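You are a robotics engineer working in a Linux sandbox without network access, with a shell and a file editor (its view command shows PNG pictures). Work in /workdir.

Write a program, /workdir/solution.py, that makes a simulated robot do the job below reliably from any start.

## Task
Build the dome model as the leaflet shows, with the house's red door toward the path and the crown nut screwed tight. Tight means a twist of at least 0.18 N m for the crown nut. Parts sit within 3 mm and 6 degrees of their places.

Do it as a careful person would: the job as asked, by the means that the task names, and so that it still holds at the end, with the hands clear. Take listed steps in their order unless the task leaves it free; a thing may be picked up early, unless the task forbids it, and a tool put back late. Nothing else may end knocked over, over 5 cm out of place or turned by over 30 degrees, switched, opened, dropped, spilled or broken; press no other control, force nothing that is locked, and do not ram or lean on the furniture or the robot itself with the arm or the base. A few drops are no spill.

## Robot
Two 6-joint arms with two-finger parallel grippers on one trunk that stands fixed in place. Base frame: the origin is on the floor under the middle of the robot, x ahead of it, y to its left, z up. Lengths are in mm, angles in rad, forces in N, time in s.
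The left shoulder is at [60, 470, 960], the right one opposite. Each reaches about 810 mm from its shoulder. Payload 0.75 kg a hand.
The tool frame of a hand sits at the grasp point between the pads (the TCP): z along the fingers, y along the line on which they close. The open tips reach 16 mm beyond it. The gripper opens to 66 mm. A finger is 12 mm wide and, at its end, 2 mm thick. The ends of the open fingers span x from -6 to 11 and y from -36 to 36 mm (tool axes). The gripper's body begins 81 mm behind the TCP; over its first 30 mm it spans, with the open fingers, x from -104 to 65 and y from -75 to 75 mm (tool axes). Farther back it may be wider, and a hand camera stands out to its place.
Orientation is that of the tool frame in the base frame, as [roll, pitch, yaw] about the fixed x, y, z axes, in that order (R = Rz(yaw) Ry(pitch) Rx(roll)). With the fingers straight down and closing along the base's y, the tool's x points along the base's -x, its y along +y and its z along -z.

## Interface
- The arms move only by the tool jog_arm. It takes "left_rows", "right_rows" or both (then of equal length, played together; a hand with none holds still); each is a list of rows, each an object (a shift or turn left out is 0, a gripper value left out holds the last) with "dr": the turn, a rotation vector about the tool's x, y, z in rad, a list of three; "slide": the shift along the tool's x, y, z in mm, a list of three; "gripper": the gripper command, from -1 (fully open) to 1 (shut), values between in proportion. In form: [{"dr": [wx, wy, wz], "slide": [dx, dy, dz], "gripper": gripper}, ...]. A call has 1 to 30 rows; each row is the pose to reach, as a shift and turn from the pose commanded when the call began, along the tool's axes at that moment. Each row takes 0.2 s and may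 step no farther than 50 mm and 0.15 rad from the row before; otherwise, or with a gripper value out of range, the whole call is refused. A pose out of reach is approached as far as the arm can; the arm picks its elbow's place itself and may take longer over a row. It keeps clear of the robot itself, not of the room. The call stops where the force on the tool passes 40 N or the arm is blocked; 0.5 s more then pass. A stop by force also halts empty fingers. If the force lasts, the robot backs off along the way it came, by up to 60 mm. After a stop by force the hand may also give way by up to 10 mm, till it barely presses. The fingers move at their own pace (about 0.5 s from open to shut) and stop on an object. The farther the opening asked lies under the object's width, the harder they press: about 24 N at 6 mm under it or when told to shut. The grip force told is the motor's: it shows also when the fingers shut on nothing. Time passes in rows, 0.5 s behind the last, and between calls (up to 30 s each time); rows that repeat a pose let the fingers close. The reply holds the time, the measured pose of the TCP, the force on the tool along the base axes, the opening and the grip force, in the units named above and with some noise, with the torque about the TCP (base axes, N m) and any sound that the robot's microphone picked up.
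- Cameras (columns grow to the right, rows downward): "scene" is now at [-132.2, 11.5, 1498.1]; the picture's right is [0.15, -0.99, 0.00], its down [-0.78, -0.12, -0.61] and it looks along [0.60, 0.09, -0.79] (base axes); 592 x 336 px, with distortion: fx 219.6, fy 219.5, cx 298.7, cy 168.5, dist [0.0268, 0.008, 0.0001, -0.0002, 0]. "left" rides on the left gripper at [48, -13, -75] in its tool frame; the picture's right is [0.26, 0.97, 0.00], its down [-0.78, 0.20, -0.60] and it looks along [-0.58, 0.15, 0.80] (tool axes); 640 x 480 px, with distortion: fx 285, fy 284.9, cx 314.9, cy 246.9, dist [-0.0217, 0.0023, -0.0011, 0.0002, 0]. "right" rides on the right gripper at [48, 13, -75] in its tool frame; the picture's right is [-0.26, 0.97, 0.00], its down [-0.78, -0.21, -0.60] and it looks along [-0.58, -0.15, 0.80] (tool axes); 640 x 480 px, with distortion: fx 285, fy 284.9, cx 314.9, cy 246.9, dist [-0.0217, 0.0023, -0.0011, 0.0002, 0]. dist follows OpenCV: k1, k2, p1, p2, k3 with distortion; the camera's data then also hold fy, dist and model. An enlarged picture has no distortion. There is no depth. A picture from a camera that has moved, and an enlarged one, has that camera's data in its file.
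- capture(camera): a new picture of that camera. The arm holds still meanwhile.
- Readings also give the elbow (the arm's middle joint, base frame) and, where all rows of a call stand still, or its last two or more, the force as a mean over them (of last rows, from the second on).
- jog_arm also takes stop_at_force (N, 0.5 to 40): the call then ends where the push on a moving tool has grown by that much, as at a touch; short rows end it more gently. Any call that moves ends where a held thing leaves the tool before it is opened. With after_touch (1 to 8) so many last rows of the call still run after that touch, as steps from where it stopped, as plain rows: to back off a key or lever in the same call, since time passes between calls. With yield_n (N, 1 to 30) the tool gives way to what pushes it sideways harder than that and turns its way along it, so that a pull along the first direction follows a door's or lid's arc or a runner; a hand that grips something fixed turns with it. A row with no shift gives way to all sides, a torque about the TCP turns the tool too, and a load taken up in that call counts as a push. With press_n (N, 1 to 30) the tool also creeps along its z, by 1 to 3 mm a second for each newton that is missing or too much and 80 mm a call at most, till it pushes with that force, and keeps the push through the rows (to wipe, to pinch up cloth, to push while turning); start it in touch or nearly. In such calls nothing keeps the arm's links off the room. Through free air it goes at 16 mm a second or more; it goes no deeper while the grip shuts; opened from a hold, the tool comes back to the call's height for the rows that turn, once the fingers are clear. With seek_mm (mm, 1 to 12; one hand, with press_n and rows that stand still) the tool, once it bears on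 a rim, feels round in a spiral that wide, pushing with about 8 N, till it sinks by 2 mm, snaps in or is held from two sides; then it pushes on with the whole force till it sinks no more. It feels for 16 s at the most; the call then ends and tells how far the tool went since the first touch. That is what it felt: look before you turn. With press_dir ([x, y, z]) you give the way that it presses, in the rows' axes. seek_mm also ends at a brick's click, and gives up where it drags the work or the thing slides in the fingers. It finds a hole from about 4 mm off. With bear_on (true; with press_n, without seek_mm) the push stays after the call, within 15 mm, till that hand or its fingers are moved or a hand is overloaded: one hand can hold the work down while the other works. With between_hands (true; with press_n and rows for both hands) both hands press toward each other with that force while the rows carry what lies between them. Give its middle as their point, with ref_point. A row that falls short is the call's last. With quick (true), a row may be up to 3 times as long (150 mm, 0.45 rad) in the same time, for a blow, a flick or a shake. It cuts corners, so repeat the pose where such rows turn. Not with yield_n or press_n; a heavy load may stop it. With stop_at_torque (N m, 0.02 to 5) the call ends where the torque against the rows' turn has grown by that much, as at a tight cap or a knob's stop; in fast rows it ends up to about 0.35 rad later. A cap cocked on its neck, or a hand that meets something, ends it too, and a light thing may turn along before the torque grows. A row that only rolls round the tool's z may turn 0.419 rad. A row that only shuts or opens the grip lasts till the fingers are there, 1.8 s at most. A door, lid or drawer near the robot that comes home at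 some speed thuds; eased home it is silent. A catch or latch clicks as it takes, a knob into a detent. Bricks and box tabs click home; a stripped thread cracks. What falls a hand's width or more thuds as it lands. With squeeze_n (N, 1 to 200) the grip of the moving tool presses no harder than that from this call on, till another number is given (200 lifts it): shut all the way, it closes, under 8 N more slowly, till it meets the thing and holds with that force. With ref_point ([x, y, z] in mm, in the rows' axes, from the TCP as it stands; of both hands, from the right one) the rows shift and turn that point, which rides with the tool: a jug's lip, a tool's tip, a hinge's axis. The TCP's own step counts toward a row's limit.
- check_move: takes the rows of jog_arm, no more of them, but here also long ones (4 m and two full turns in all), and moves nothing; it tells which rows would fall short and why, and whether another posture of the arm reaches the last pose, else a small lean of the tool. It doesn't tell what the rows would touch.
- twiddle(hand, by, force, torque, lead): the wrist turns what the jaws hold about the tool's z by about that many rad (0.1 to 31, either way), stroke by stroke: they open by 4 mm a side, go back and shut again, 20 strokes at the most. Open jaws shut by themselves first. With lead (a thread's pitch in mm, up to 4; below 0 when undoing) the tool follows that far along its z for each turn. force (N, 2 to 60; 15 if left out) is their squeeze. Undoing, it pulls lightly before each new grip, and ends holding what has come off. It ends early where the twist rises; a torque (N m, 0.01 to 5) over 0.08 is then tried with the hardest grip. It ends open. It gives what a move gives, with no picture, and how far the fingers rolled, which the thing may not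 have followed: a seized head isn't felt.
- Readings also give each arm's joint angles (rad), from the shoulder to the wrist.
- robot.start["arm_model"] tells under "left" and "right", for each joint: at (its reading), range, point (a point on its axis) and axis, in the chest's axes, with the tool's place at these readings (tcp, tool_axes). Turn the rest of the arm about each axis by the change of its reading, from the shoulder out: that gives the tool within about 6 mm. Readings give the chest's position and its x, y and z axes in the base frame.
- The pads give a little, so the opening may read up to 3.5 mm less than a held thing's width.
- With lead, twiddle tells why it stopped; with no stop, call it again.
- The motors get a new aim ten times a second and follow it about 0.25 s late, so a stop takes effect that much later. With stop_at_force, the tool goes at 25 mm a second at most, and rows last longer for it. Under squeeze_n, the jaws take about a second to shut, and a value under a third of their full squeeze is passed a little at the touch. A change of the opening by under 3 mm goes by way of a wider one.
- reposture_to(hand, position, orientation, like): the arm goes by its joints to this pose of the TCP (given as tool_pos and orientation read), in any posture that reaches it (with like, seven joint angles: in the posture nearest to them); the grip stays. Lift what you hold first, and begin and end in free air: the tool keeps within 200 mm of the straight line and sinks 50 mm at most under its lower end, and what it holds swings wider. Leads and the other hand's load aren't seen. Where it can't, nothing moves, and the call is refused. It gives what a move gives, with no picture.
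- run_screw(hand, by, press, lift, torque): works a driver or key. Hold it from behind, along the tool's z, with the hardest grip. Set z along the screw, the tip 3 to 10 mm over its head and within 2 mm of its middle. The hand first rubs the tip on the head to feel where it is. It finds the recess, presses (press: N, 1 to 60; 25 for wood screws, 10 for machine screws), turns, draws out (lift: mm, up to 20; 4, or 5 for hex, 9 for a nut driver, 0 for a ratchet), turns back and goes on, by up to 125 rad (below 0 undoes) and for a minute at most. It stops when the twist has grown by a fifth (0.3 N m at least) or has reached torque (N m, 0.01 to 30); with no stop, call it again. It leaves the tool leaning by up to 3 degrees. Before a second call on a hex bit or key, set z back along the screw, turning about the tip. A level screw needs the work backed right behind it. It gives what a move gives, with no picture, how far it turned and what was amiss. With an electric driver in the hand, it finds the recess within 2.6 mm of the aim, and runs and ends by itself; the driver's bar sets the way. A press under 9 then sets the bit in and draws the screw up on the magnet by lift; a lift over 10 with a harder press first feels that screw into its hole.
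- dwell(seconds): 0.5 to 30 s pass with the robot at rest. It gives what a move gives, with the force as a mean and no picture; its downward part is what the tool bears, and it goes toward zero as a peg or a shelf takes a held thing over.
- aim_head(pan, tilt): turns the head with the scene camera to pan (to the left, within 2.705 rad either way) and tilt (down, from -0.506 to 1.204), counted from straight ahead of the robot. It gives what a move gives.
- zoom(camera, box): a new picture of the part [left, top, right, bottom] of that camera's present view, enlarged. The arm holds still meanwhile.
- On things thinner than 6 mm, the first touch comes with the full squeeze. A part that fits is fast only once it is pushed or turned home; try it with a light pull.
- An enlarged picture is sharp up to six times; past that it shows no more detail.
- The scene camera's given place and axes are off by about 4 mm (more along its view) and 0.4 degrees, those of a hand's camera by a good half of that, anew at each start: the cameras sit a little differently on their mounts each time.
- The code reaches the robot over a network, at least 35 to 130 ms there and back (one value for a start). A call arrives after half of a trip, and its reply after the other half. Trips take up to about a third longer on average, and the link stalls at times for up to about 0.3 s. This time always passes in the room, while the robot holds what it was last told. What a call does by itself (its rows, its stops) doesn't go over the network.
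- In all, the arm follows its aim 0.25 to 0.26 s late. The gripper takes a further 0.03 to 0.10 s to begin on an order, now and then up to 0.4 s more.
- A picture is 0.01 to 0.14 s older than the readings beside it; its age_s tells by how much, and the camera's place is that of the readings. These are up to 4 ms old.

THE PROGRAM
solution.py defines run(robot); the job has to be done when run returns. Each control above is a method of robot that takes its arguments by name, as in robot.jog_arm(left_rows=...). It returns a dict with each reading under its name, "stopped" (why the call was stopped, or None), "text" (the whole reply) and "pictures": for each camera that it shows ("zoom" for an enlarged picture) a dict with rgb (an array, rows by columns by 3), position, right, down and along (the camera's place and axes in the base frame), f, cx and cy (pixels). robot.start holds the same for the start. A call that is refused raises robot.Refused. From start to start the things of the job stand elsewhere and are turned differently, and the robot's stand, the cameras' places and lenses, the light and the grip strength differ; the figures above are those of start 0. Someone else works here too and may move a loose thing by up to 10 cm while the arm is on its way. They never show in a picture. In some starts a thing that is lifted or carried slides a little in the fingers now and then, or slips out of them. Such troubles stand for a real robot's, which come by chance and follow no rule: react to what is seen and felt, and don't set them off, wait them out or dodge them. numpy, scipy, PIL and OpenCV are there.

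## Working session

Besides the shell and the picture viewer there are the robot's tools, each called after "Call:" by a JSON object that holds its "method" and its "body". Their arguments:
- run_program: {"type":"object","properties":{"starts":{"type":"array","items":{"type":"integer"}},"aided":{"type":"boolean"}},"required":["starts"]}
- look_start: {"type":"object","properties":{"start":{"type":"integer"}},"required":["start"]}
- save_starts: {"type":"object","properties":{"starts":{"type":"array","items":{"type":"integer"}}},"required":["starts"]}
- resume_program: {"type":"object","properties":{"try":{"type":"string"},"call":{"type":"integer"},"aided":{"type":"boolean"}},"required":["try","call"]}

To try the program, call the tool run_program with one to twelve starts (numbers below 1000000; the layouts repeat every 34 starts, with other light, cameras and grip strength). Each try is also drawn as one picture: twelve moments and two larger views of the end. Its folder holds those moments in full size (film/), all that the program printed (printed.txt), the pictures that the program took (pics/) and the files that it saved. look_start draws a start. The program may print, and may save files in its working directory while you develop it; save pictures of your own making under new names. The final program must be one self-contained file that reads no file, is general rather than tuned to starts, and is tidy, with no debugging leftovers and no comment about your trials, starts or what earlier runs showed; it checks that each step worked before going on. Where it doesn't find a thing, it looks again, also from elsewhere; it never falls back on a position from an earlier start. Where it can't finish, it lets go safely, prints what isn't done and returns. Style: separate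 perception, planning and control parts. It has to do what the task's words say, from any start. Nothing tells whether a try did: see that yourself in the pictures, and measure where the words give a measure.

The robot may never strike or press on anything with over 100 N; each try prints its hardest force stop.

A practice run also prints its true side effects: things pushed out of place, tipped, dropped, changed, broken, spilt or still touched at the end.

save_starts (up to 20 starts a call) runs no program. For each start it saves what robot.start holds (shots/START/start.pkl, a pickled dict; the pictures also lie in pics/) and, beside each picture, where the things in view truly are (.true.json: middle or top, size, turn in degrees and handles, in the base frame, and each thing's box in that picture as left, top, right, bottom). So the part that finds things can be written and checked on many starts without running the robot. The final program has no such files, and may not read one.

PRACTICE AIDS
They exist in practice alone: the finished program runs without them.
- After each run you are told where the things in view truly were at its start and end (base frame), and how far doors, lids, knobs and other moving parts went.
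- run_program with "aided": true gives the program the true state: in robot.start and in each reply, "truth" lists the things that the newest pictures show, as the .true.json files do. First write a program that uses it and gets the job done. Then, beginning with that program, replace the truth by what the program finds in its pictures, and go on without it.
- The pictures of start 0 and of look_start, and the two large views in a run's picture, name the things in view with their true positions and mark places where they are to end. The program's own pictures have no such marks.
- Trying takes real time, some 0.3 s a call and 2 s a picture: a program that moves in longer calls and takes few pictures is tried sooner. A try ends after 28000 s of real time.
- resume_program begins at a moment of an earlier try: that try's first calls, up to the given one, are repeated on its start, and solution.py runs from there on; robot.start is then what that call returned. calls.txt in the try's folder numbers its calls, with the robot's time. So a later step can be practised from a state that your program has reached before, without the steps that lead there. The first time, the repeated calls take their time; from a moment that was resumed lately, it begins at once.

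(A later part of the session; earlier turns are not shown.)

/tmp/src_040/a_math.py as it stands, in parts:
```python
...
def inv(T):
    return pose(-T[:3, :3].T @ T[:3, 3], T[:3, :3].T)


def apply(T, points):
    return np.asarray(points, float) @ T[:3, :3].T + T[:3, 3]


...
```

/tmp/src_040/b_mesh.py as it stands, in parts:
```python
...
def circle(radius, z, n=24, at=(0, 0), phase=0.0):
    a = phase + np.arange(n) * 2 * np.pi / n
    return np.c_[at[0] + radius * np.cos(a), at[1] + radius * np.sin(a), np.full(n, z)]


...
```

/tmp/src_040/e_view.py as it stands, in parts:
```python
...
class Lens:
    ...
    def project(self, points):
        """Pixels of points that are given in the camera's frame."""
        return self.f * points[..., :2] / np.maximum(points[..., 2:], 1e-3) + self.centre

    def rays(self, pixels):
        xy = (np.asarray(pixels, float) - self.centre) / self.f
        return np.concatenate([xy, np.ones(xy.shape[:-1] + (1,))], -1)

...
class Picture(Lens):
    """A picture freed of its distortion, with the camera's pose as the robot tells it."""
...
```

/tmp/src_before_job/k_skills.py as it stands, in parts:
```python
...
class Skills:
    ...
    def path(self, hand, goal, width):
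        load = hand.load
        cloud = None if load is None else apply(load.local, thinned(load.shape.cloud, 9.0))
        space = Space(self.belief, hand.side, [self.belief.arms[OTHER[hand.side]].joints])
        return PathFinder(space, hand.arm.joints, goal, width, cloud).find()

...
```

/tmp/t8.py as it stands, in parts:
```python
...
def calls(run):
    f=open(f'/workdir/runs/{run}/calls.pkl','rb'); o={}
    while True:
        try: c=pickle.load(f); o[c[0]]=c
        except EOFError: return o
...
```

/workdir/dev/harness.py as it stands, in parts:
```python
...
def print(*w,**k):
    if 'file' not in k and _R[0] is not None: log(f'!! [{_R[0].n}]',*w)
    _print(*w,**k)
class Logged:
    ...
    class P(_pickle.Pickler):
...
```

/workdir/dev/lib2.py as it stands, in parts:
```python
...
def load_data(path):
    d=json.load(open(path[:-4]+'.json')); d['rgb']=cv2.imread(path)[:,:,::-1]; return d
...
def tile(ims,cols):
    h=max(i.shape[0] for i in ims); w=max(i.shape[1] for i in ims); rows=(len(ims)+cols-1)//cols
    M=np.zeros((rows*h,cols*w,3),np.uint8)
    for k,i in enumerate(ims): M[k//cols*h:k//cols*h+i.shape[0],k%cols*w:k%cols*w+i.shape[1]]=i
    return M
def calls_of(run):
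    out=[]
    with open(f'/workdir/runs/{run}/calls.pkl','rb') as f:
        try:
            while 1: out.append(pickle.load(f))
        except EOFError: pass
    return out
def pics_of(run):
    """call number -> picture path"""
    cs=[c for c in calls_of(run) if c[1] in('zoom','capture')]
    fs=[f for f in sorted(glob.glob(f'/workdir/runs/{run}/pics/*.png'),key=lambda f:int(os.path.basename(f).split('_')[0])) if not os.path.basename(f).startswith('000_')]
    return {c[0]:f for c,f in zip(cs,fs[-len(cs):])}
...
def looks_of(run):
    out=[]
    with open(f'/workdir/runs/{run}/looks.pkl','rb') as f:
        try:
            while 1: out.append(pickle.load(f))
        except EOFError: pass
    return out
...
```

View /tmp/a.png

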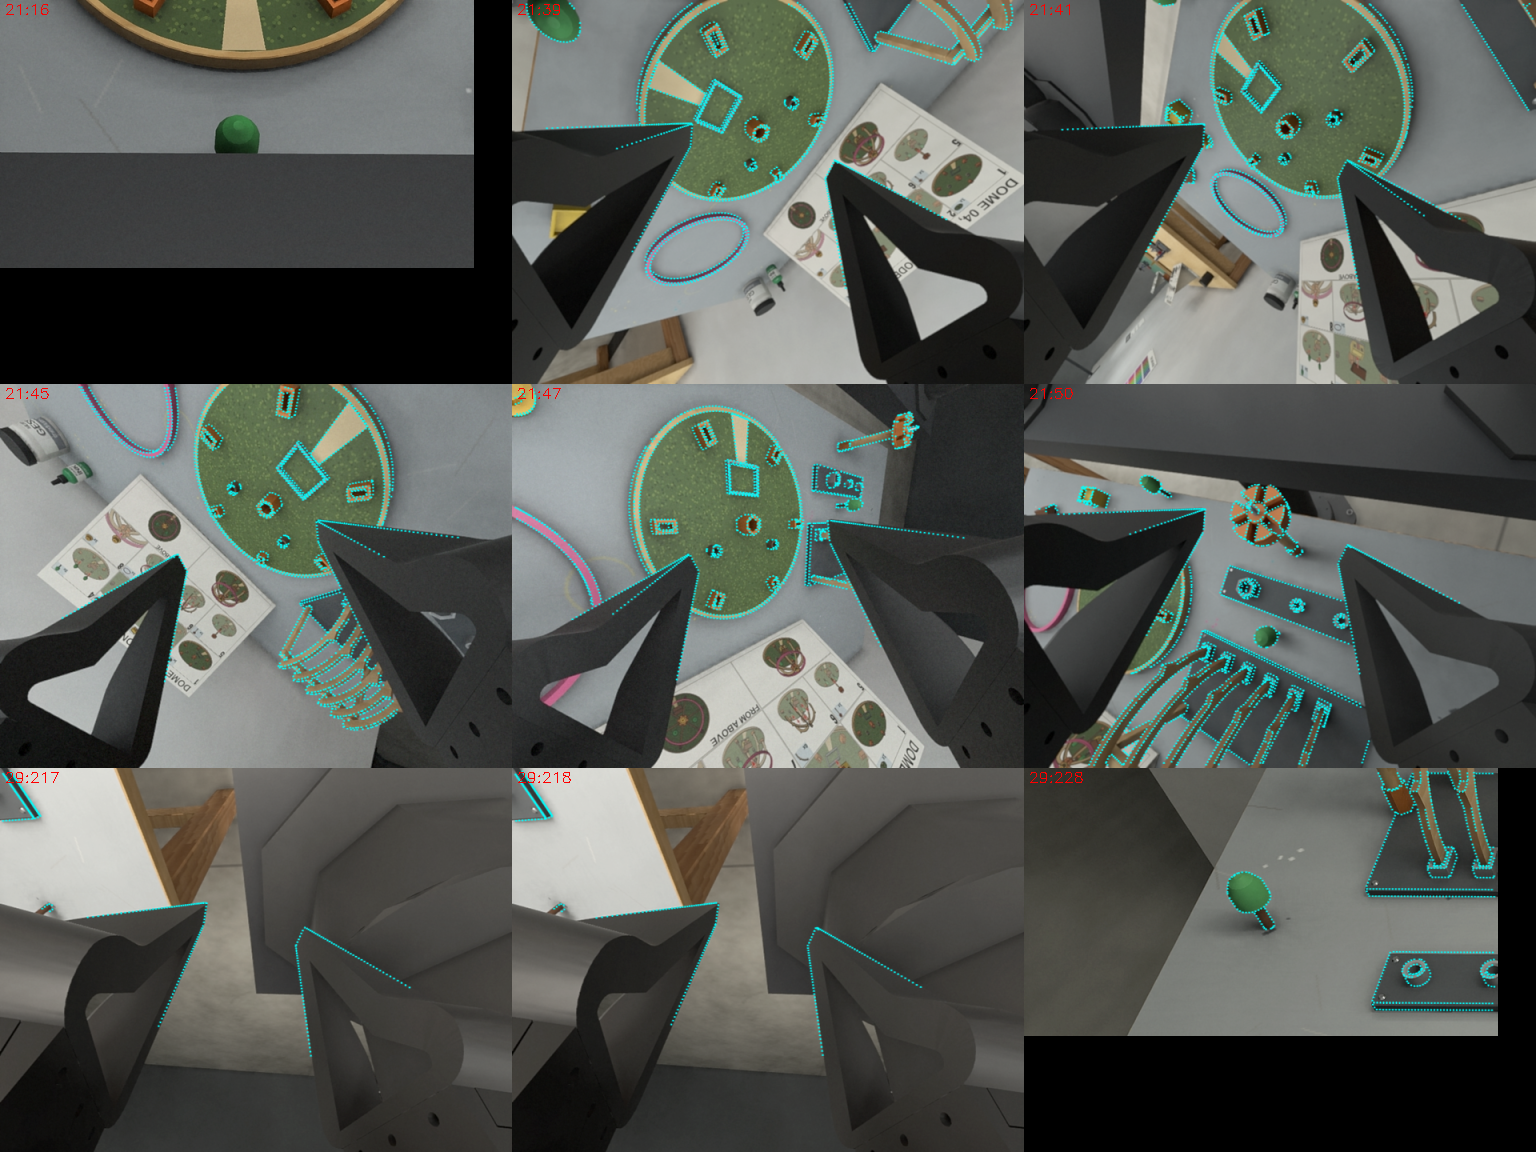

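```bash
cd /workdir; cat src/j_motion.py; cd dev; python3 - <<'P'
from lib2 import *
cs=calls_of('040_start29')
for c in cs:
    if 206<=c[0]<=226 and c[1] not in('zoom','capture'):
        r=c[3]; k=[x for x in c[2] if x.endswith('rows')]
        print(c[0],c[1],k,len(c[2][k[0]]) if k else c[2],r['left_tool_pos'],np.array(r['left_joint angles']),r['stopped'])
        if c[0] in (215,216): print(r['text'][:600])
P
```

```text
# =============================================================================
# Control: moving a hand and taking pictures
# =============================================================================

class Setback(Exception):
    """A step did not work out."""


class Link:
    """The robot's calls; each reply brings the belief up to date."""

    def __init__(self, robot, belief, reply):
        self.robot, self.belief, self.reply = robot, belief, reply

    def call(self, name, **arguments):
        try:
            reply = getattr(self.robot, name)(**arguments)
        except self.robot.Refused as refusal:
            raise Setback(f"{name} was refused: {refusal}") from refusal
        if "left_width" in reply:
            self.reply = reply
            self.belief.take_readings(reply)
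        return reply


def finger_command(width):
    return float(np.clip(1 - 2 * width / OPEN, -1, 1))


def eased(path, stride=48.0):
    """Rows along a path in joint space that start and end slowly."""
    path = np.array(path)
    along = np.concatenate([[0], np.cumsum(np.linalg.norm(np.diff(path, axis=0) * PathFinder.SCALE, axis=1) + 1e-6)])
    stops = [0.0]
    while stops[-1] < along[-1]:
        stops.append(stops[-1] + min(stride, stride / 4 + 0.55 * min(stops[-1], along[-1] - stops[-1] - stride / 4)))
    return np.array([np.interp(stops[1:], along, column) for column in path.T]).T


def short_steps(start, aims):
    """Poses that lead through some aims in steps that one row may take."""
    steps = []
    for aim in aims:
        change = to_twist(inv(start) @ aim)
        count = int(max(norm(change[:3]) / 47, norm(change[3:]) / 0.125)) + 1
        steps += [between(start, aim, (k + 1) / count) for k in range(count)]
        start = aim
    return steps


class Hand:
    """Moves one arm. Its joints sag under their load and trail their command by some play, so the
    command leads the wanted pose by both, and by a trim that is learnt from the readings."""

    GIVE = np.array([0, 2.7, 2.4, 10, 10, 0]) * 1e-3
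    PLAY = np.array([2.3, 4.0, 8.0, 3.5, 3.3, 2.5]) * 1e-3
    PLAY_PER_LOAD = np.array([0, 1.4, 0, 0, 0, 0]) * 1e-3
    STIFFNESS = np.array([43, 265, 227, 78, 37, 10.4])
    RUN_UP = np.array([5, 14, 14, 8, 8, 8]) * 1e-3
    FULL_SQUEEZE = 200

    def __init__(self, link, side):
        self.link, self.side, self.arm = link, side, link.belief.arms[side]
        self.aim, self.lost = tool_pose(side, self.arm.read), True
        self.trim, self.trend = np.zeros(6), np.zeros(6)
        self.span, self.gripping, self.squeeze = OPEN, False, self.FULL_SQUEEZE

    @property
    def load(self):
        """The thing in the fingers, if any."""
        return next(iter(self.link.belief.held(self.arm)), None)

    @property
    def hold(self):
        return Hold(self.side, inv(self.load.local), self.span)

    def lead(self, read):
        load = arm_load(self.side, read)
        return (self.PLAY + self.PLAY_PER_LOAD * np.abs(load)) * self.trend - self.GIVE * load

    def regain_aim(self):
        """Sets the command afresh to where the tool is; it must be in free air."""
        self.trim, self.trend = np.zeros(6), np.zeros(6)
        aim = tool_pose(self.side, self.arm.read + self.lead(self.arm.read))
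        self.link.call("reposture_to", hand=self.side, position=aim[:3, 3].tolist(),
                       orientation=Rotation.from_matrix(aim[:3, :3]).as_euler("xyz").tolist())
        self.aim, self.lost = aim, False

    def send(self, aims, gripper=None, squeeze=FULL_SQUEEZE):
        """Takes the command through some poses, in as few calls as it can.

        A stop for a thing having left the tool counts only where the fingers have shut on nothing.
        """
        aims, options, partings = list(aims), {}, 0
        if gripper is not None:
            self.gripping = gripper == 1
        if gripper == 1 and squeeze != self.squeeze:
            self.squeeze = options["squeeze_n"] = squeeze
        while aims:
            aims = short_steps(self.aim, aims)
            twists = [to_twist(inv(self.aim) @ aim) for aim in aims[:30]]
            twists = itertools.takewhile(lambda twist: norm(twist[3:]) < 1.9, twists)
            rows = [{"slide": twist[:3].tolist(), "dr": twist[3:].tolist()} for twist in twists]
            if gripper is not None:
                rows[0]["gripper"] = gripper
            reply = self.link.call("jog_arm", **{self.side + "_rows": rows}, **options)
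            trouble = "out of reach" if "out of reach" in reply else reply["stopped"]
            parting = re.search(r"row (\d+).*left the tool", trouble or "")
            if not trouble:
                self.aim, aims = aims[len(rows) - 1], aims[len(rows):]
            elif parting and partings < 3 and (not self.gripping or self.arm.width > 2):
                partings += 1
                self.aim, aims = tool_pose(self.side, self.arm.read), aims[min(int(parting[1]), len(aims) - 1):]
            else:
                self.aim, self.lost = tool_pose(self.side, self.arm.read), True
                raise Setback(f"the {self.side} arm stopped: {trouble}")

    def play(self, joints, learn=True, torques=None, wait=False, **options):
        """Moves the joints through a list of true angles, one row for each, with more torques on them if given.

        With wait, the fingers move first.
        """
        reads = [self.arm.reading_for(q) for q in joints]
        pushes = np.zeros((len(reads), 6)) if torques is None else torques / self.STIFFNESS
        aims, last = [self.aim] * wait, self.arm.read
        for read, push in zip(reads, pushes):
            moving = np.abs(read - last) > 1.5e-3
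            self.trend = np.where(moving, np.sign(read - last), self.trend)
            last = np.where(moving, read, last)
            aims.append(tool_pose(self.side, read + self.lead(read) + self.trim + push))
        self.send(aims, **options)
        if learn:
            self.trim = np.clip(self.trim + 0.55 * (reads[-1] - self.arm.read), -0.04, 0.04)

    def follow(self, tools, **options):
        """Moves the tool through a list of true poses."""
        joints = solve_joints(self.side, np.array(tools))
        if joint_room(joints).min() < -0.12:
            raise Setback(f"the {self.side} arm does not reach there")
        self.play(joints, **options)

    def glide(self, T, stride=12.0, **options):
        """Moves the tool in a straight line to a true pose, slowing down at the end."""
        start = self.arm.pose
        change = to_twist(inv(start) @ T)
        length, left = max(norm(change[:3]), 200 * norm(change[3:])), [0.0]
        while left[-1] + min(stride, 3 + left[-1]) < length - 2:
            left.append(left[-1] + min(stride, 3 + left[-1]))
        self.follow([between(start, T, 1 - distance / (length + 1e-6)) for distance in left[::-1]], **options)

    def run_up(self, start, T):
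        """Goes back to a start and comes from there, so that each joint ends on a known side of its play."""
        first, last = solve_joints(self.side, np.array([start, T]))
        way = np.where(np.abs(last - first) > 2e-3, np.sign(last - first), np.where(self.trend < 0, -1, 1))
        first = last - way * np.maximum(np.abs(last - first), self.RUN_UP)
        self.play([first + (last - first) * share for share in (0.5, 0, 0, 0.35, 0.65, 0.85, 1)])

    def carry_on(self, tools):
        """Moves the command as a list of poses moves from its first, so that no joint crosses its play unasked."""
        joints = solve_joints(self.side, np.array(tools))
        commands = solve_joints(self.side, self.aim) + joints[1:] - joints[0]
        self.send([tool_pose(self.side, q) for q in commands])

    def rock(self, T, point, down, sideways, turns=2):
        """With the tool at T, presses a point of what it holds down and round about, by so many newtons."""
        q = solve_joints(self.side, T)
        forces = [sideways * heading(a) - down * UP for a in np.arange(8 * turns) * np.pi / 4]
        forces = np.array([-0.5 * down * UP] + forces + [-down * UP, -0.3 * down * UP])
        self.play([q] * len(forces), learn=False, torques=forces @ levers(self.side, q, point).T)

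    def set_fingers(self, width, **options):
        self.send([self.aim], gripper=finger_command(width), **options)
        return self.arm.width


class Eyes:
    """Takes enlarged pictures and fits the belief to them."""

    def __init__(self, link, lenses):
        self.link, self.belief, self.lenses = link, link.belief, lenses

    def aim_head(self, pan, tilt):
        self.link.call("aim_head", pan=pan, tilt=tilt)
        self.lenses["scene"] = Picture(self.link.call("capture", camera="scene")["pictures"]["scene"]).balance()
        self.belief.mount_scene(self.lenses["scene"])

    def take(self, name, point=None, radius=None):
        """A picture of a ball round a point, as far as the camera sees it; the whole view if none is given."""
        lens = self.lenses[name]
        half, middle = lens.size / 2, lens.size / 2
        if point is not None:
            seen = apply(inv(self.belief.cameras[name].pose), point)
            if seen[2] > NEAR:
                half = half * np.clip(lens.f * radius * norm(seen) / seen[2] ** 2 / half[1], 1 / 6, 1)
                middle = np.clip(lens.project(seen), half, lens.size - half)
        box = np.concatenate([middle - half, middle + half]).round().astype(int).tolist()
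        picture = Picture(self.link.call("zoom", camera=name, box=box)["pictures"]["zoom"])
        picture.gain = lens.gain
        return picture

    def look(self, name, things, point=None, radius=None):
        """Fits some things to a new picture. The table round the base tells a hand camera's colour cast."""
        fit = Fit(self.belief, name, self.take(name, point, radius)).run(things)
        if name in SIDES and fit.saw(self.belief.base, 100):
            self.lenses[name].balance(fit.surroundings(self.belief.base))
        return fit
206 jog_arm ['right_rows'] 3 [512.8, 486.5, 960.5] [-0.047 -0.014  0.     2.175  0.164  0.143 -0.939] None
209 jog_arm ['right_rows'] 1 [512.9, 486.5, 960.6] [-0.047 -0.014  0.     2.175  0.164  0.143 -0.939] None
210 jog_arm ['right_rows'] 7 [513.0, 486.4, 960.6] [-0.047 -0.014  0.     2.175  0.164  0.143 -0.939] None
215 jog_arm ['left_rows'] 17 [170.5, 461.7, 963.9] [ 1.037 -0.902  0.     2.653 -0.471  1.578  1.752] None
clock: 353.1
left_tool_pos: [170.5, 461.7, 963.9]
left_orientation: [3.025, 0.494, -2.496]
left_contact_force: [5.5, -2.7, 0.3]
left_ft_torque: [-0.13, -0.07, -0.09]
left_width: 45.5
left_grip_force: 0.0
left_joint angles: [1.037, -0.902, 0.0, 2.653, -0.471, 1.578, 1.752]
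left_elbow: [-41.2, 641.1, 1193.1]
left hand out of reach, approached as far as the arm can: row 12 (row 12: the arm would meet the robot's body; short by 10.0 mm and 0.035 rad)
right_tool_pos: [531.1, -75.5, 859.4]
right_orientation: [-3.112, 0.529, -2.314]
right_contact_force: [7.4, 5.2, -2.7]
right_ft_torque: [0.05, -0.14,
216 jog_arm ['left_rows'] 17 [169.3, 439.8, 932.4] [ 0.764 -0.81   0.     2.67  -0.279  1.349  2.019] None
clock: 355.2
left_tool_pos: [169.3, 439.8, 932.4]
left_orientation: [-3.093, 0.275, -1.95]
left_contact_force: [2.3, 4.0, 6.7]
left_ft_torque: [0.2, 0.1, -0.07]
left_width: 45.5
left_grip_force: 0.0
left_joint angles: [0.764, -0.81, 0.0, 2.67, -0.279, 1.349, 2.019]
left_elbow: [-66.9, 591.9, 1209.9]
left hand out of reach, approached as far as the arm can: row 7 (row 7: the arm would meet the robot's body; short by 4.0 mm and 0.07 rad)
right_tool_pos: [531.0, -75.6, 859.7]
right_orientation: [-3.112, 0.529, -2.314]
right_contact_force: [6.0, 4.9, -3.0]
right_ft_torque: [0.08, -0.12, -0.01]
rig
219 jog_arm ['left_rows'] 1 [174.1, 437.4, 935.0] [ 0.754 -0.81   0.     2.66  -0.283  1.335  2.014] None
220 jog_arm ['left_rows'] 15 [174.6, 437.1, 935.5] [ 0.757 -0.81   0.     2.66  -0.286  1.335  2.021] stopped in row 1 (left hand): the arm was blocked (hand on the robot's body); the commanded pose is now the measured one
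221 jog_arm ['left_rows'] 1 [174.8, 437.1, 935.7] [ 0.757 -0.81   0.     2.658 -0.286  1.335  2.021] None
222 jog_arm ['left_rows'] 9 [187.5, 422.0, 1035.0] [ 0.82  -0.801  0.     2.327 -0.309  1.634  2.012] None
223 reposture_to [] {'hand': 'left', 'position': [188.77764890532237, 421.4738487774406, 1037.381017135612], 'orientation': [-3.0114533828948122, 0.28466869081502066, -1.912561783081198]} [187.5, 422.0, 1035.2] [ 0.822 -0.801  0.     2.325 -0.309  1.634  2.012] None
224 jog_arm ['left_rows'] 20 [297.4, 566.1, 1089.5] [-0.332 -0.332  0.     1.815 -0.066  1.669 -0.03 ] None
225 jog_arm ['right_rows'] 22 [297.8, 566.2, 1089.9] [-0.333 -0.33   0.     1.813 -0.066  1.667 -0.031] None
```

```bash
cd /workdir/dev; python3 - <<'P'
from lib2 import *
for run in sorted(os.listdir('../runs')):
    if run[:3]<'030' or not os.path.exists(f'../runs/{run}/calls.pkl'): continue
    for c in calls_of(run):
        t=c[3].get('text','')
        if 'reach' in t or 'short' in t: print(run,c[0],c[1],[l for l in t.split('\n') if 'reach' in l or 'short' in l],[k for k in c[3] if 'reach' in k])
P
python3 - <<'P'
import sys; sys.path.insert(0,'/workdir/dev')
from lib2 import *
cs=calls_of('040_start29')
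for c in cs:
    if 160<=c[0]<=206 and c[1] not in('zoom','capture') and 'left_rows' in c[2]:
        r=c[3]; k=[x for x in c[2] if x.endswith('rows')]
        print(c[0],c[1],k,len(c[2][k[0]]) if k else c[2],r['left_tool_pos'],np.array(r['left_joint angles']),r['stopped'])
P
```

```text
040_start29 193 jog_arm ["left hand out of reach, approached as far as the arm can: row 10 (row 10: the arm can't take that pose from this posture; short by 19.0 mm and 0.07 rad)"] ['left hand out of reach, approached as far as the arm can']
040_start29 215 jog_arm ["left hand out of reach, approached as far as the arm can: row 12 (row 12: the arm would meet the robot's body; short by 10.0 mm and 0.035 rad)"] ['left hand out of reach, approached as far as the arm can']
040_start29 216 jog_arm ["left hand out of reach, approached as far as the arm can: row 7 (row 7: the arm would meet the robot's body; short by 4.0 mm and 0.07 rad)"] ['left hand out of reach, approached as far as the arm can']
040_start29 220 jog_arm ["left hand out of reach, approached as far as the arm can: row 1 (row 1: the arm would meet the robot's body; short by 44.0 mm and 0.052 rad)"] ['left hand out of reach, approached as far as the arm can']
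040_start31 749 jog_arm ["right hand out of reach, approached as far as the arm can: row 1 (row 1: the arm can't take that pose from this posture; short by 0.0 mm and 0.052 rad)"] ['right hand out of reach, approached as far as the arm can']
040_start31 766 jog_arm ['right hand out of reach, approached as far as the arm can: row 2 (row 2: joint 6 at its end (1 is at the shoulder); short by 4.0 mm and 0.017 rad)'] ['right hand out of reach, approached as far as the arm can']
161 jog_arm ['left_rows'] 23 [485.8, 168.9, 954.1] [ 0.599  0.375  0.     1.447  0.051  0.988 -0.625] None
162 jog_arm ['left_rows'] 9 [476.6, 198.3, 876.2] [ 0.609  0.48   0.     1.524 -0.093  0.97   0.051] None
164 jog_arm ['left_rows'] 5 [480.7, 194.4, 828.8] [ 0.607  0.574  0.     1.536 -0.091  0.869  0.051] None
165 jog_arm ['left_rows'] 3 [484.2, 193.0, 812.4] [ 0.602  0.607  0.     1.539 -0.08   0.822  0.038] None
167 jog_arm ['left_rows'] 3 [487.2, 191.6, 790.8] [ 0.602  0.654  0.     1.538 -0.087  0.77   0.04 ] None
168 jog_arm ['left_rows'] 1 [488.3, 191.2, 790.8] [ 0.602  0.658  0.     1.534 -0.089  0.77   0.045] None
169 jog_arm ['left_rows'] 7 [488.8, 192.3, 831.1] [ 0.599  0.586  0.     1.508 -0.082  0.873  0.037] None
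173 jog_arm ['left_rows'] 9 [370.7, 116.8, 830.4] [ 0.857  0.482  0.     1.695 -0.028  0.806 -0.26 ] None
175 jog_arm ['left_rows'] 4 [369.5, 110.5, 804.9] [ 0.864  0.539  0.     1.695 -0.017  0.745 -0.257] None
176 jog_arm ['left_rows'] 2 [369.6, 109.9, 795.1] [ 0.864  0.56   0.     1.696 -0.016  0.719 -0.262] None
177 jog_arm ['left_rows'] 2 [369.5, 110.5, 789.7] [ 0.864  0.571  0.     1.703 -0.016  0.702 -0.262] None
178 jog_arm ['left_rows'] 1 [370.0, 110.3, 788.6] [ 0.862  0.572  0.     1.705 -0.01   0.695 -0.262] None
179 jog_arm ['left_rows'] 7 [366.7, 122.1, 850.8] [ 0.855  0.421  0.     1.723 -0.023  0.824 -0.246] None
181 jog_arm ['left_rows'] 20 [296.9, 566.3, 1089.0] [-0.33  -0.335  0.     1.822 -0.073  1.662 -0.021] None
193 jog_arm ['left_rows'] 29 [173.4, 529.9, 1212.5] [-0.668 -0.972  0.     1.827  0.117  1.676 -0.265] None
194 jog_arm ['left_rows'] 14 [510.1, 486.8, 958.4] [-0.049 -0.017  0.     2.183  0.171  0.145 -0.942] None
```

```bash
cd /workdir/dev; python3 - <<'P'
import sys; sys.path.insert(0,'/workdir/dev')
from lib2 import *
cs=calls_of('040_start31')
for c in cs:
    if 738<=c[0]<=766 and c[1] not in('zoom','capture') and 'right_rows' in c[2]:
        r=c[3]; k=[x for x in c[2] if x.endswith('rows')]
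        print(c[0],c[1],k,len(c[2][k[0]]) if k else c[2],r['right_tool_pos'],np.array(r['right_joint angles']),r['right_width'],r['stopped'])
P
tail -32 ../runs/040_start31/log.txt | cut -c1-200; cat ../src/m_screw.py ../src/i_swing.py
```

```text
738 jog_arm ['right_rows'] 5 [371.7, -56.4, 920.3] [0.916 0.634 0.    1.093 0.023 1.436 2.227] 23.4 None
739 jog_arm ['right_rows'] 5 [370.6, -57.1, 920.5] [0.92  0.634 0.    1.093 0.017 1.443 2.342] 23.4 None
741 jog_arm ['right_rows'] 19 [372.2, -51.4, 940.0] [0.92  0.642 0.    1.012 0.028 1.51  0.506] 40.6 None
742 jog_arm ['right_rows'] 8 [371.6, -50.4, 922.1] [0.922 0.653 0.    1.052 0.03  1.457 0.288] 40.6 None
743 jog_arm ['right_rows'] 1 [372.7, -51.2, 921.7] [0.92  0.654 0.    1.052 0.026 1.457 0.288] 25.2 None
744 jog_arm ['right_rows'] 5 [374.2, -51.3, 921.2] [0.922 0.656 0.    1.049 0.014 1.457 0.422] 25.2 None
745 jog_arm ['right_rows'] 5 [374.0, -52.3, 920.9] [0.918 0.653 0.    1.056 0.021 1.454 0.567] 24.8 None
746 jog_arm ['right_rows'] 5 [373.5, -52.8, 921.5] [0.916 0.653 0.    1.054 0.024 1.459 0.712] 23.4 None
747 jog_arm ['right_rows'] 5 [373.8, -52.7, 921.9] [0.916 0.653 0.    1.054 0.024 1.457 0.803] 23.4 None
749 jog_arm ['right_rows'] 13 [374.3, -52.8, 922.0] [0.916 0.653 0.    1.052 0.023 1.457 0.801] 40.6 None
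750 jog_arm ['right_rows'] 1 [374.1, -53.0, 922.0] [0.916 0.653 0.    1.054 0.023 1.459 0.799] 23.4 None
751 jog_arm ['right_rows'] 5 [375.4, -50.9, 927.2] [0.918 0.665 0.    1.016 0.021 1.491 0.873] 23.8 None
752 jog_arm ['right_rows'] 5 [375.0, -51.3, 927.5] [0.922 0.663 0.    1.016 0.01  1.492 1.014] 24.5 None
753 jog_arm ['right_rows'] 5 [374.6, -52.5, 927.9] [0.92  0.656 0.    1.026 0.014 1.485 1.162] 25.2 None
754 jog_arm ['right_rows'] 1 [374.7, -52.5, 928.0] [0.92  0.656 0.    1.026 0.012 1.485 1.161] 40.9 None
755 jog_arm ['right_rows'] 12 [377.3, -51.9, 975.9] [0.92  0.642 0.    0.892 0.005 1.62  1.187] 40.9 None
760 jog_arm ['right_rows'] 29 [166.0, -56.5, 930.1] [ 1.67   0.382  0.     1.723 -0.857  1.335  1.712] 66.1 None
765 jog_arm ['right_rows'] 30 [59.9, -454.4, 1099.0] [ 1.351 -1.066  0.     2.149  0.021  2.14   2.203] 66.1 None
766 jog_arm ['right_rows'] 3 [44.9, -458.7, 1105.0] [ 2.194 -1.07   0.     2.124  0.033  2.128  2.978] 66.1 None
   [729] stroke 8 to 355 twist 0.04 w 25.2 21.9 [-0.17 -0.1  -1.91]
   [730] stroke 8 to 347 twist 0.03 w 25.2 22.0 [-0.11  0.   -1.9 ]
   [731] stroke 8 to 339 twist 0.04 w 25.2 22.8 [-0.27 -0.32 -2.09]
   [732] stroke 8 to 331 twist 0.06 w 25.2 22.4 [-0.71 -0.88 -1.82]
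   [733] stroke 8 to 323 twist 0.10 w 25.2 21.8 [-0.35 -0.6  -2.01]
   [734] stroke 8 to 315 twist 0.18 w 25.2 22.1 [-0.4 -0.6 -2. ]
   [735] stroke 8 to 307 twist 0.17 w 25.2 22.8 [-0.26 -1.15 -2.01]
   [736] stroke 8 to 299 twist 0.07 w 24.8 21.1 [-1.21 -0.78 -1.9 ]
   [737] stroke 8 to 291 twist -0.04 w 24.1 19.0 [-0.19 -1.65 -1.94]
   [738] stroke 8 to 283 twist 0.17 w 23.4 23.4 [ 0.17 -0.27 -1.7 ]
   [739] stroke 8 to 275 twist 0.34 w 23.4 23.3 [-0.59 -0.99 -1.53]
   [740] look left: base:0.77/171 hoop:0.76/123 mast:0.83/55 rib:0.82/38 rib:0.76/37 rib:0.83/30 rib:0.83/27 nut:0.62/24 rib:0.80/14
   nut True 138.2 mast [-0.03  0.22 18.02  0.19 -0.1 ] base [ 1.63  0.01 -0.14]
   [744] stroke 8 to 387 twist 0.09 w 25.2 22.9 [ 0.88 -0.1  -0.41]
   [745] stroke 8 to 379 twist 0.02 w 24.8 20.7 [ 0.49 -0.69 -0.73]
   [746] stroke 8 to 371 twist 0.00 w 23.4 23.8 [-0.14 -0.79 -0.14]
   [747] stroke 8 to 363 twist 0.38 w 23.4 23.7 [ 0.13 -0.41  0.26]
   [748] look left: base:0.77/174 hoop:0.81/122 mast:0.83/42 rib:0.77/41 rib:0.81/36 rib:0.83/29 rib:0.85/28 nut:0.74/17 rib:0.84/16
   nut True 138.2 mast [-0.1   0.2  18.05  0.18 -0.  ] base [ 1.62 -0.24 -0.16]
   [751] stroke 8 to 387 twist 0.30 w 23.8 23.8 [1.69 1.82 5.52]
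   [752] stroke 8 to 379 twist 0.33 w 24.5 26.4 [1.38 1.78 5.83]
   [753] stroke 8 to 371 twist 0.25 w 25.2 28.9 [1.08 1.04 6.22]
   [756] look left: base:0.76/168 hoop:0.81/104 rib:0.75/43 mast:0.83/37 rib:0.75/37 rib:0.79/35 nut:0.54/33 rib:0.80/33 rib:0.82/28
   [757] look right: hoop:0.83/221 base:0.79/193 mast:0.75/62 rib:0.80/55 rib:0.80/52 rib:0.59/30 rib:0.78/24 rib:0.77/17 rib:0.84/17 nut:0.84/12
   nut True 138.2 mast [-0.13  0.19 17.78  0.17  0.03] base [ 2.05  0.8  -1.53]
   [759] look left: base:0.64/274 rack:0.66/140 hoop:0.78/123 rib:0.55/70 rib:0.61/60 rib:0.73/50 rib:0.63/47 mast:0.47/35 house:0.53/15 roof:0.75/15 tree:0.68/12 nut:0.31/7
   [761] look right: base:0.74/288 rack:0.71/177 hoop:0.80/105 rib:0.74/65 rib:0.75/59 rib:0.75/57 rib:0.75/56 house:0.65/39 roof:0.79/38 mast:0.33/27 nut:0.60/10
   [762] look left: base:0.65/277 hoop:0.80/214 rib:0.56/118 rib:0.71/99 rib:0.76/82 rib:0.77/79 mast:0.69/42 roof:0.82/21 tree:0.81/17 nut:0.61/14
   [763] look right: base:0.77/284 hoop:0.78/179 rib:0.80/105 rib:0.82/97 rib:0.74/94 rib:0.80/92 house:0.75/68 roof:0.84/56 mast:0.44/39 nut:0.55/13
   inspect house 0.12 roof 0.11 right tree 0.00 left tree 0.11 mast 0.55 rib 1 0.00 rib 2 0.38 rib 3 0.19 rib 4 0.14 rib 5 0.23 rib 6 0.14 hoop 0.32 crown nut 0.09
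== checkpoint 763 screw
!! [766] The model is built and the crown nut is tight.
# =============================================================================
# Control: screwing the nut tight
# =============================================================================

class Screwing:
    """Runs the nut down the stud stroke by stroke, and tightens it.

    The fingers squeeze so that they slip on the nut well above the twist asked for, but before the model turns along.
    """

    SQUEEZE, IDLE, TIGHT, GAP = 24, 0.06, 0.38, 41.0

    def __init__(self, skills, nut):
        self.skills, self.belief, self.nut, self.mast = skills, skills.belief, nut, nut.parent
        self.swing = best_swing(self.belief, nut, apply(self.mast.pose, THREAD_END * UP))
        self.hand, self.watcher, self.turn = skills.hands[self.swing.side], "scene", self.swing.first
        self.frame = {thing: thing.local for thing in self.belief.things if thing.shape in (MAST, RIB)}

    @property
    def point(self):
        """The underside of the nut, on the axis on which the mast belongs."""
        return np.append(apply(self.belief.base.pose, (TURF + THREAD_END) * UP)[:2], self.nut.pose[2, 3])

    @property
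    def thread_left(self):
        """The angle by which the nut is still short of its seat."""
        return (self.nut.local[2, 3] - THREAD_END) / PITCH * 2 * np.pi

    @property
    def held(self):
        return 20 < self.hand.arm.width < 39

    @property
    def miss(self):
        """How far the pads are from where they should be."""
        return apply(self.hand.arm.pose, PAD) - apply(self.tool(self.turn), PAD)

    @property
    def twist(self):
        """The twist on the nut, from the share of it that the last joint bears."""
        torque = self.skills.link.reply[self.hand.side + "_ft_torque"]
        return -(self.hand.arm.pose[:3, 2] @ torque) / np.cos(self.swing.lean)

    def tool(self, turn, lift=0.0):
        return self.swing.tools(self.point + lift * UP, [turn])[0]

    def arc(self, end, lift=0.0):
        turns = np.linspace(self.turn, end, int(abs(end - self.turn) / (3 * DEG)) + 2)
        return solve_joints(self.hand.side, self.swing.tools(self.point + lift * UP, turns))

    def advance(self, depth):
        """Takes the nut to be so much farther down, as far as the thread allows."""
        height = self.nut.local[2, 3]
        self.nut.local = shifted(self.nut.local, UP * (np.clip(height - depth, THREAD_END, THREAD_START) - height))

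    def measure(self, names):
        """Looks how far down the nut is."""
        belief = self.belief
        self.skills.jolted()
        belief.loosen(self.nut, spread((0.1, 0.1, 0.5), 0.1))
        for thing, local in self.frame.items():
            sigmas = spread((0.2, 0.2, 0.5), (0.7, 0.7, 3)) if thing is self.mast else spread(0.4, 0.8)
            belief.put(thing, belief.base, local, sigmas)
        dome = [thing for thing in belief.things if thing.shape in (BASE, MAST, RIB, HOOP, NUT)]
        fits = [self.skills.eyes.look(name, dome, self.nut.middle, 110) for name in names]
        self.advance(0)
        return any(fit.saw(self.nut, 10) for fit in fits)

    def get_ready(self):
        skills, swing, hand = self.skills, self.swing, self.hand
        if swing.angle < 20 * DEG:
            raise Setback("no hand can turn the nut")
        tools = np.array([self.tool(turn) for turn in np.linspace(swing.last, swing.first, 5)])
        skills.make_room(hand.side, tools)
        skills.move(hand, solve_joints(hand.side, self.tool(swing.last, 35)), self.GAP)
        self.turn, side = swing.last, OTHER[hand.side]
        if skills.watch(side, apply(self.nut.pose, [2 * UP, 8 * UP]), lambda ways: 2 * ways[:, 2],
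                        solve_joints(hand.side, tools), [self.nut, self.mast], elevations=(20, 33)):
            self.watcher = side
        else:
            skills.rest(side)
        for name in (self.watcher, hand.side):
            skills.eyes.look(name, self.belief.things)
        hand.glide(self.tool(self.turn, 18))
        if not self.measure([hand.side, self.watcher]):
            raise Setback("the nut does not show on the stud")

    def swing_back(self, turn):
        """Opens the fingers, takes them back over the nut and lowers them round it."""
        hand = self.hand
        descent = solve_joints(hand.side, np.array([self.tool(turn, lift) for lift in (18, 12, 7, 3, 0)]))
        hand.play([*eased([hand.arm.joints, *self.arc(turn, 18)]), *descent], wait=True, gripper=finger_command(self.GAP))
        self.turn = turn
        for attempt in range(7):
            miss, ease = self.miss, 1 + 0.1 * attempt
            if -1.3 < miss[2] / ease < 2.4 and norm(miss[:2]) / ease < 2.5:
                return
            if miss[2] > 0 and attempt % 3 < 2:
                hand.carry_on([shifted(hand.arm.pose, -share * miss) for share in (0, 0.4, 0.8)])
            else:
                hand.run_up(self.tool(turn, 18), self.tool(turn, 1))
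        raise Setback("the fingers do not get round the nut")

    def step_back(self, lift):
        """Lets go of the nut and looks at it with both cameras; tells whether it showed."""
        self.hand.set_fingers(self.GAP)
        self.hand.glide(self.tool(self.turn, lift), learn=False)
        return self.measure([self.watcher, self.hand.side])

    def grip(self, turn):
        for _ in range(3):
            self.swing_back(turn)
            self.hand.set_fingers(0, squeeze=self.SQUEEZE)
            if self.held:
                return
            self.step_back(18)
        raise Setback("the fingers slide off the nut")

    def stroke(self, angle):
        """Turns the nut, bearing down lightly."""
        hand, rows = self.hand, eased(self.arc(self.turn - angle), 30)
        rows = np.concatenate([rows, rows[-1:], rows[-1:]])
        torques = np.array([levers(hand.side, q, self.point) @ (-2.5 * UP) for q in rows])
        self.turn -= angle
        hand.play(rows, learn=False, torques=torques)
        if not self.held:
            raise Setback("the fingers came off the nut")
        self.advance(angle * PITCH / (2 * np.pi))

    def feel(self):
        """Turns on in small steps; tells whether the nut held against the fingers before the stroke ran out.

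        It does where the twist is high, or where it has risen and the knurl's corners force the fingers apart.
        """
        widths, twists = [], []
        while self.turn - self.swing.last > 5 * DEG and norm(self.miss[:2]) < 4.5:
            self.stroke(min(8 * DEG, self.turn - self.swing.last))
            widths.append(self.hand.arm.width)
            twists.append(self.twist)
            risen = max(twists) - min(*twists, self.IDLE) > 0.15
            if twists[-1] > self.TIGHT or (risen and 0.9 < widths[-1] - min(widths) < 4):
                return True
        return False

    def run(self):
        """Ends when the nut has held against two grips and is seen on its seat."""
        self.get_ready()
        swing, felt = self.swing, 0
        for _ in range(int((self.thread_left + 4 * np.pi) / swing.angle) + 6):
            free = 0 if felt else min(self.thread_left - 0.6 * np.pi, swing.angle)
            self.grip(swing.first if free > 0 else min(swing.first, swing.last + 120 * DEG))
            if free > 10 * DEG:
                self.stroke(free)
            felt += self.feel()
            if felt == 2:
                break
            self.measure([self.watcher])
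        if not (self.step_back(35) and self.thread_left < 1.4 * np.pi and felt == 2):
            raise Setback("the nut does not come tight on its seat")
# =============================================================================
# Planning: strokes that turn the nut
# =============================================================================

class Swing:
    """A hand that pinches the nut's knurl and swings round the stud, clockwise from one turn to another.

    Few places let the fingers point straight down, so the hand may lean.
    """

    def __init__(self, side, lean):
        self.side, self.lean, self.first, self.last = side, lean, 0.0, 0.0
        self.hold = pinching_tool(KNURL_GRIP * UP, rot_y(lean) @ np.diag([-1.0, 1.0, -1.0]), -UP)

    @property
    def angle(self):
        return self.first - self.last

    def tools(self, point, turns):
        """Tool poses with the underside of the nut at a point."""
        return np.array([pose(point, rot_z(turn)) for turn in turns]) @ self.hold

    def widen(self, space, point):
        """Takes the longest stretch that the arm can follow."""
        turns = np.arange(720, 0, -5) * DEG
        tools = self.tools(point, turns[:72])
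        q = solve_joints(self.side, tools)
        room = np.minimum(joint_room(q), joint_room(solve_joints(self.side, lifted(tools, 15))))
        free = (room > 0.09) & (q[:, 4] > 0.42)
        for i in np.flatnonzero(free):
            free[i] = space.arm_gap(q[i], 42, most=4) > 2
        linked = np.tile(free & np.roll(free, 1) & (np.abs(q - np.roll(q, 1, 0)).max(1) < 0.3), 2)
        begin = 0
        for i in range(1, len(turns)):
            begin = max(begin, i - 60) if linked[i] else i
            if turns[begin] - turns[i] > self.angle + 1e-6:
                self.first, self.last = turns[begin], turns[i]
        return self


def best_swing(belief, nut, point):
    """The hand and the lean that give the longest stroke."""
    swings = []
    for side in SIDES:
        space = Space(belief, side, skip=[nut])
        swings += [Swing(side, lean).widen(space, point) for lean in np.arange(-65, 5, 5) * DEG]
    return max(swings, key=lambda swing: swing.angle * (1 - 0.2 * abs(swing.lean)))
```

```bash
cd /workdir/dev; cat > /tmp/p3.py <<'P'
import sys; sys.path.insert(0,'/workdir/dev')
from lib2 import *
run='040_start21'; P=pics_of(run); LK={l[0]:l for l in looks_of(run)}
ims=[]
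for n in (13,50,47,41):
    pic=Picture(load_data(P[n])); cam=LK[n][2]; im=(255*(pic.rgb[:,:,::-1]/255.)**0.6).astype(np.uint8).copy()
    for (x,z),col in (((160,890),(0,0,255)),((160,850),(0,255,0)),((140,890),(255,0,0)),((140,850),(255,255,0))):
        pts=apply(inv(cam),np.array([(x,y,z) for y in range(-600,600,12)],float)); pts=pts[pts[:,2]>20]
        for p in pic.project(pts):
            if np.all(np.abs(p)<2000): cv2.circle(im,tuple(p.round().astype(int)),1,col,-1)
    ims.append(cv2.resize(im,None,fx=1.4,fy=1.4)); print(n,cam[:3,3])
cv2.imwrite('/tmp/a.png',tile(ims,2))
P
python3 /tmp/p3.py
```

```text
13 [-127.767    0.015 1501.919]
50 [ 312.95   356.131 1046.86 ]
47 [ 413.79  -265.346 1023.332]
41 [ 414.862  155.067 1021.269]
```

View /tmp/a.png

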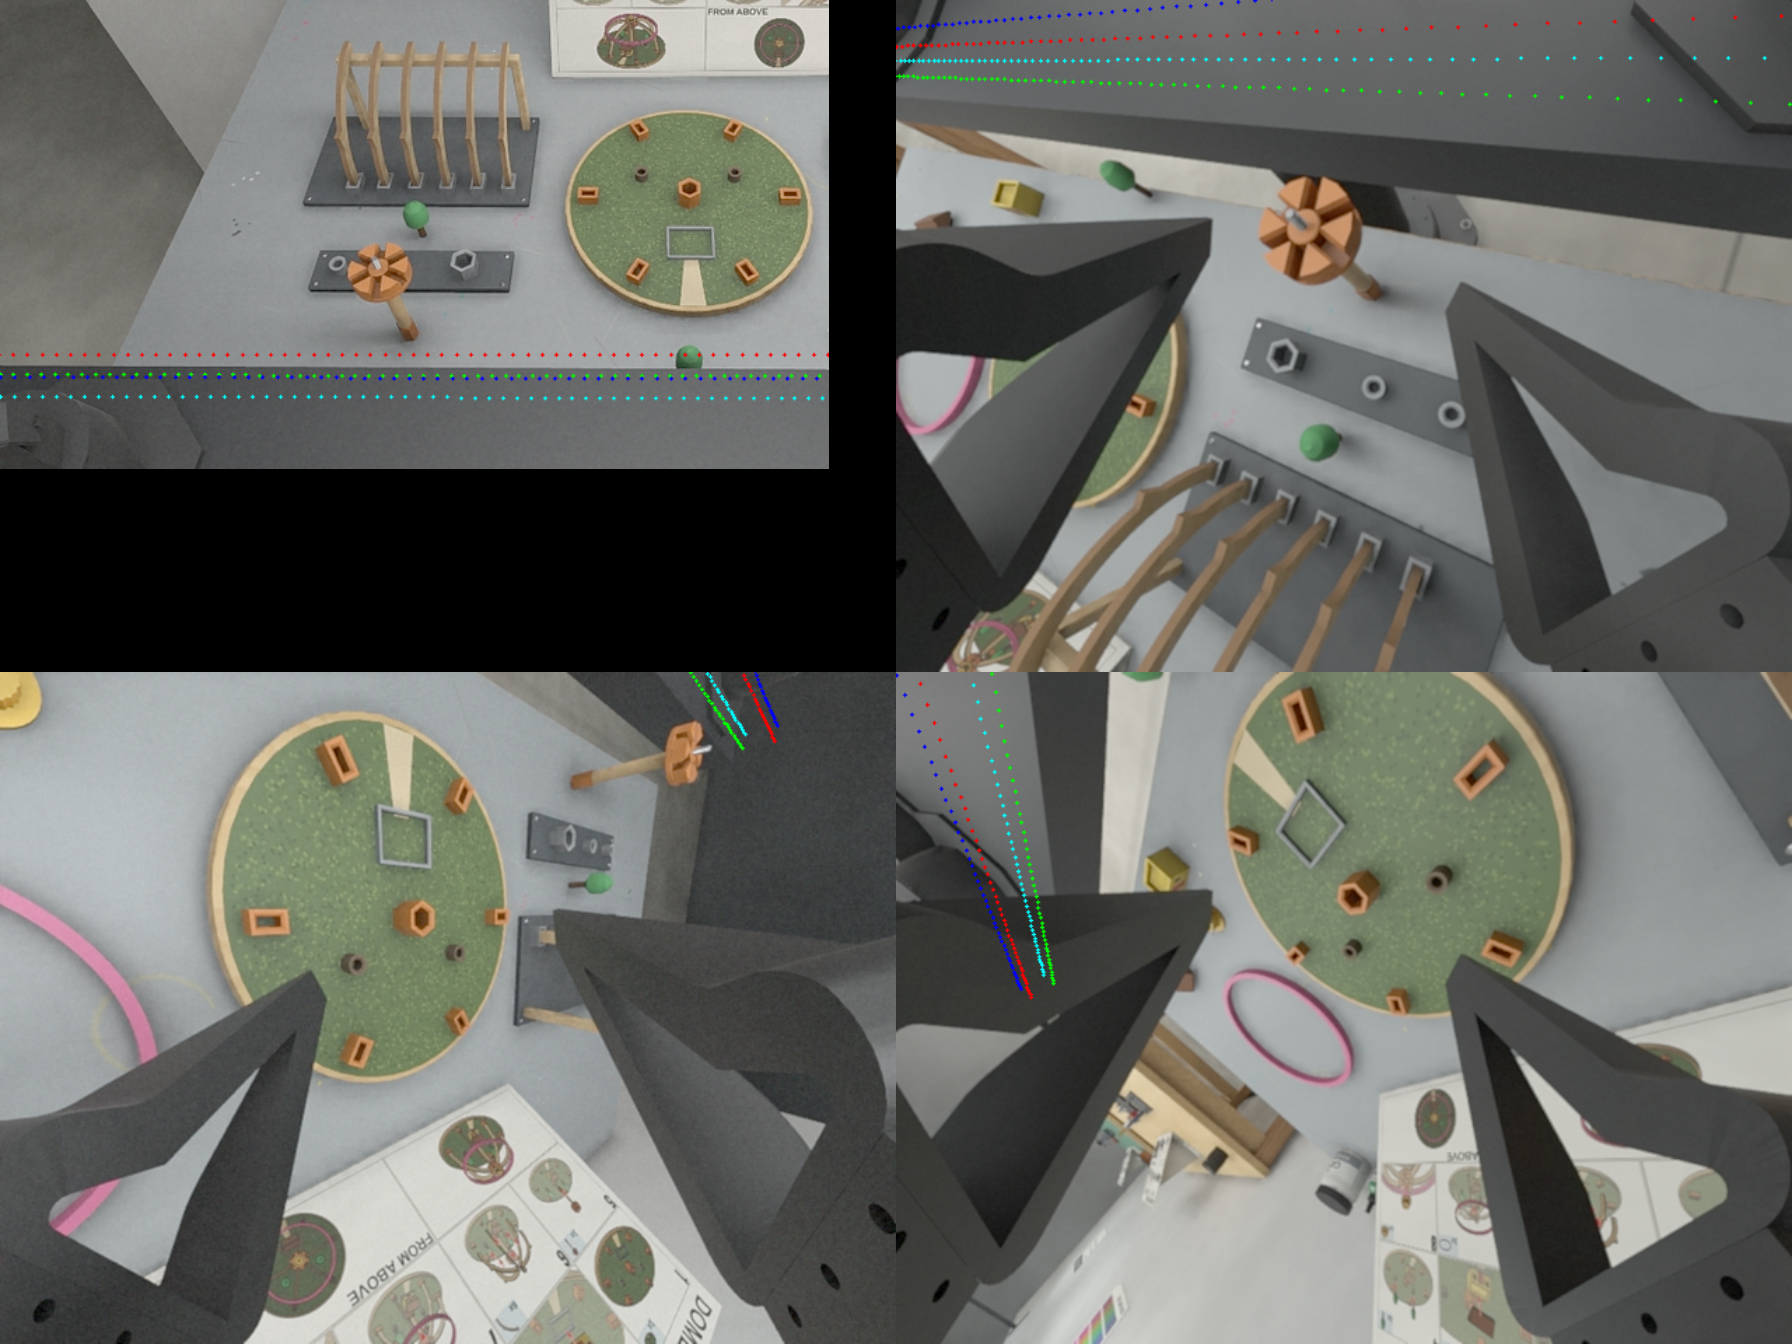

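```bash
cd /workdir/dev; cat > /tmp/p4.py <<'P'
import sys; sys.path.insert(0,'/workdir/dev')
from lib2 import *
run='040_start21'; P=pics_of(run); LK={l[0]:l for l in looks_of(run)}
def line(n,px):
    pic=Picture(load_data(P[n])); cam=LK[n][2]; r=pic.rays(np.array(px,float)/1.4)@cam[:3,:3].T
    return [(cam[0,3],cam[2,3],x[0]/x[2]) for x in r]
for name,n,px in (('scene top',13,[(100,366),(400,368),(800,369)]),('50 top',50,[(0,97),(448,131),(890,168)]),('50 bottom',50,[(0,121),(448,177),(890,234)]),('41 top',41,[(133,5),(143,215)]),('41 bottom',41,[(212,5),(204,215)])):
    for x,z,s in line(n,px): print(name,[round(x+s*(h-z),1) for h in (780,800,820,840,860)])
P
python3 /tmp/p4.py
```

```text
scene top [np.float64(199.5), np.float64(190.4), np.float64(181.3), np.float64(172.3), np.float64(163.2)]
scene top [np.float64(197.7), np.float64(188.6), np.float64(179.6), np.float64(170.6), np.float64(161.6)]
scene top [np.float64(197.0), np.float64(188.0), np.float64(179.0), np.float64(170.0), np.float64(161.0)]
50 top [np.float64(141.6), np.float64(154.5), np.float64(167.3), np.float64(180.1), np.float64(193.0)]
50 top [np.float64(141.1), np.float64(154.0), np.float64(166.9), np.float64(179.7), np.float64(192.6)]
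50 top [np.float64(142.9), np.float64(155.6), np.float64(168.4), np.float64(181.1), np.float64(193.9)]
50 bottom [np.float64(180.9), np.float64(190.8), np.float64(200.7), np.float64(210.6), np.float64(220.5)]
50 bottom [np.float64(179.0), np.float64(189.1), np.float64(199.1), np.float64(209.1), np.float64(219.2)]
50 bottom [np.float64(179.4), np.float64(189.4), np.float64(199.4), np.float64(209.4), np.float64(219.4)]
41 top [np.float64(100.4), np.float64(126.5), np.float64(152.6), np.float64(178.6), np.float64(204.7)]
41 top [np.float64(67.2), np.float64(96.1), np.float64(124.9), np.float64(153.7), np.float64(182.5)]
41 bottom [np.float64(178.4), np.float64(198.0), np.float64(217.6), np.float64(237.2), np.float64(256.8)]
41 bottom [np.float64(178.7), np.float64(198.3), np.float64(217.8), np.float64(237.4), np.float64(257.0)]
```

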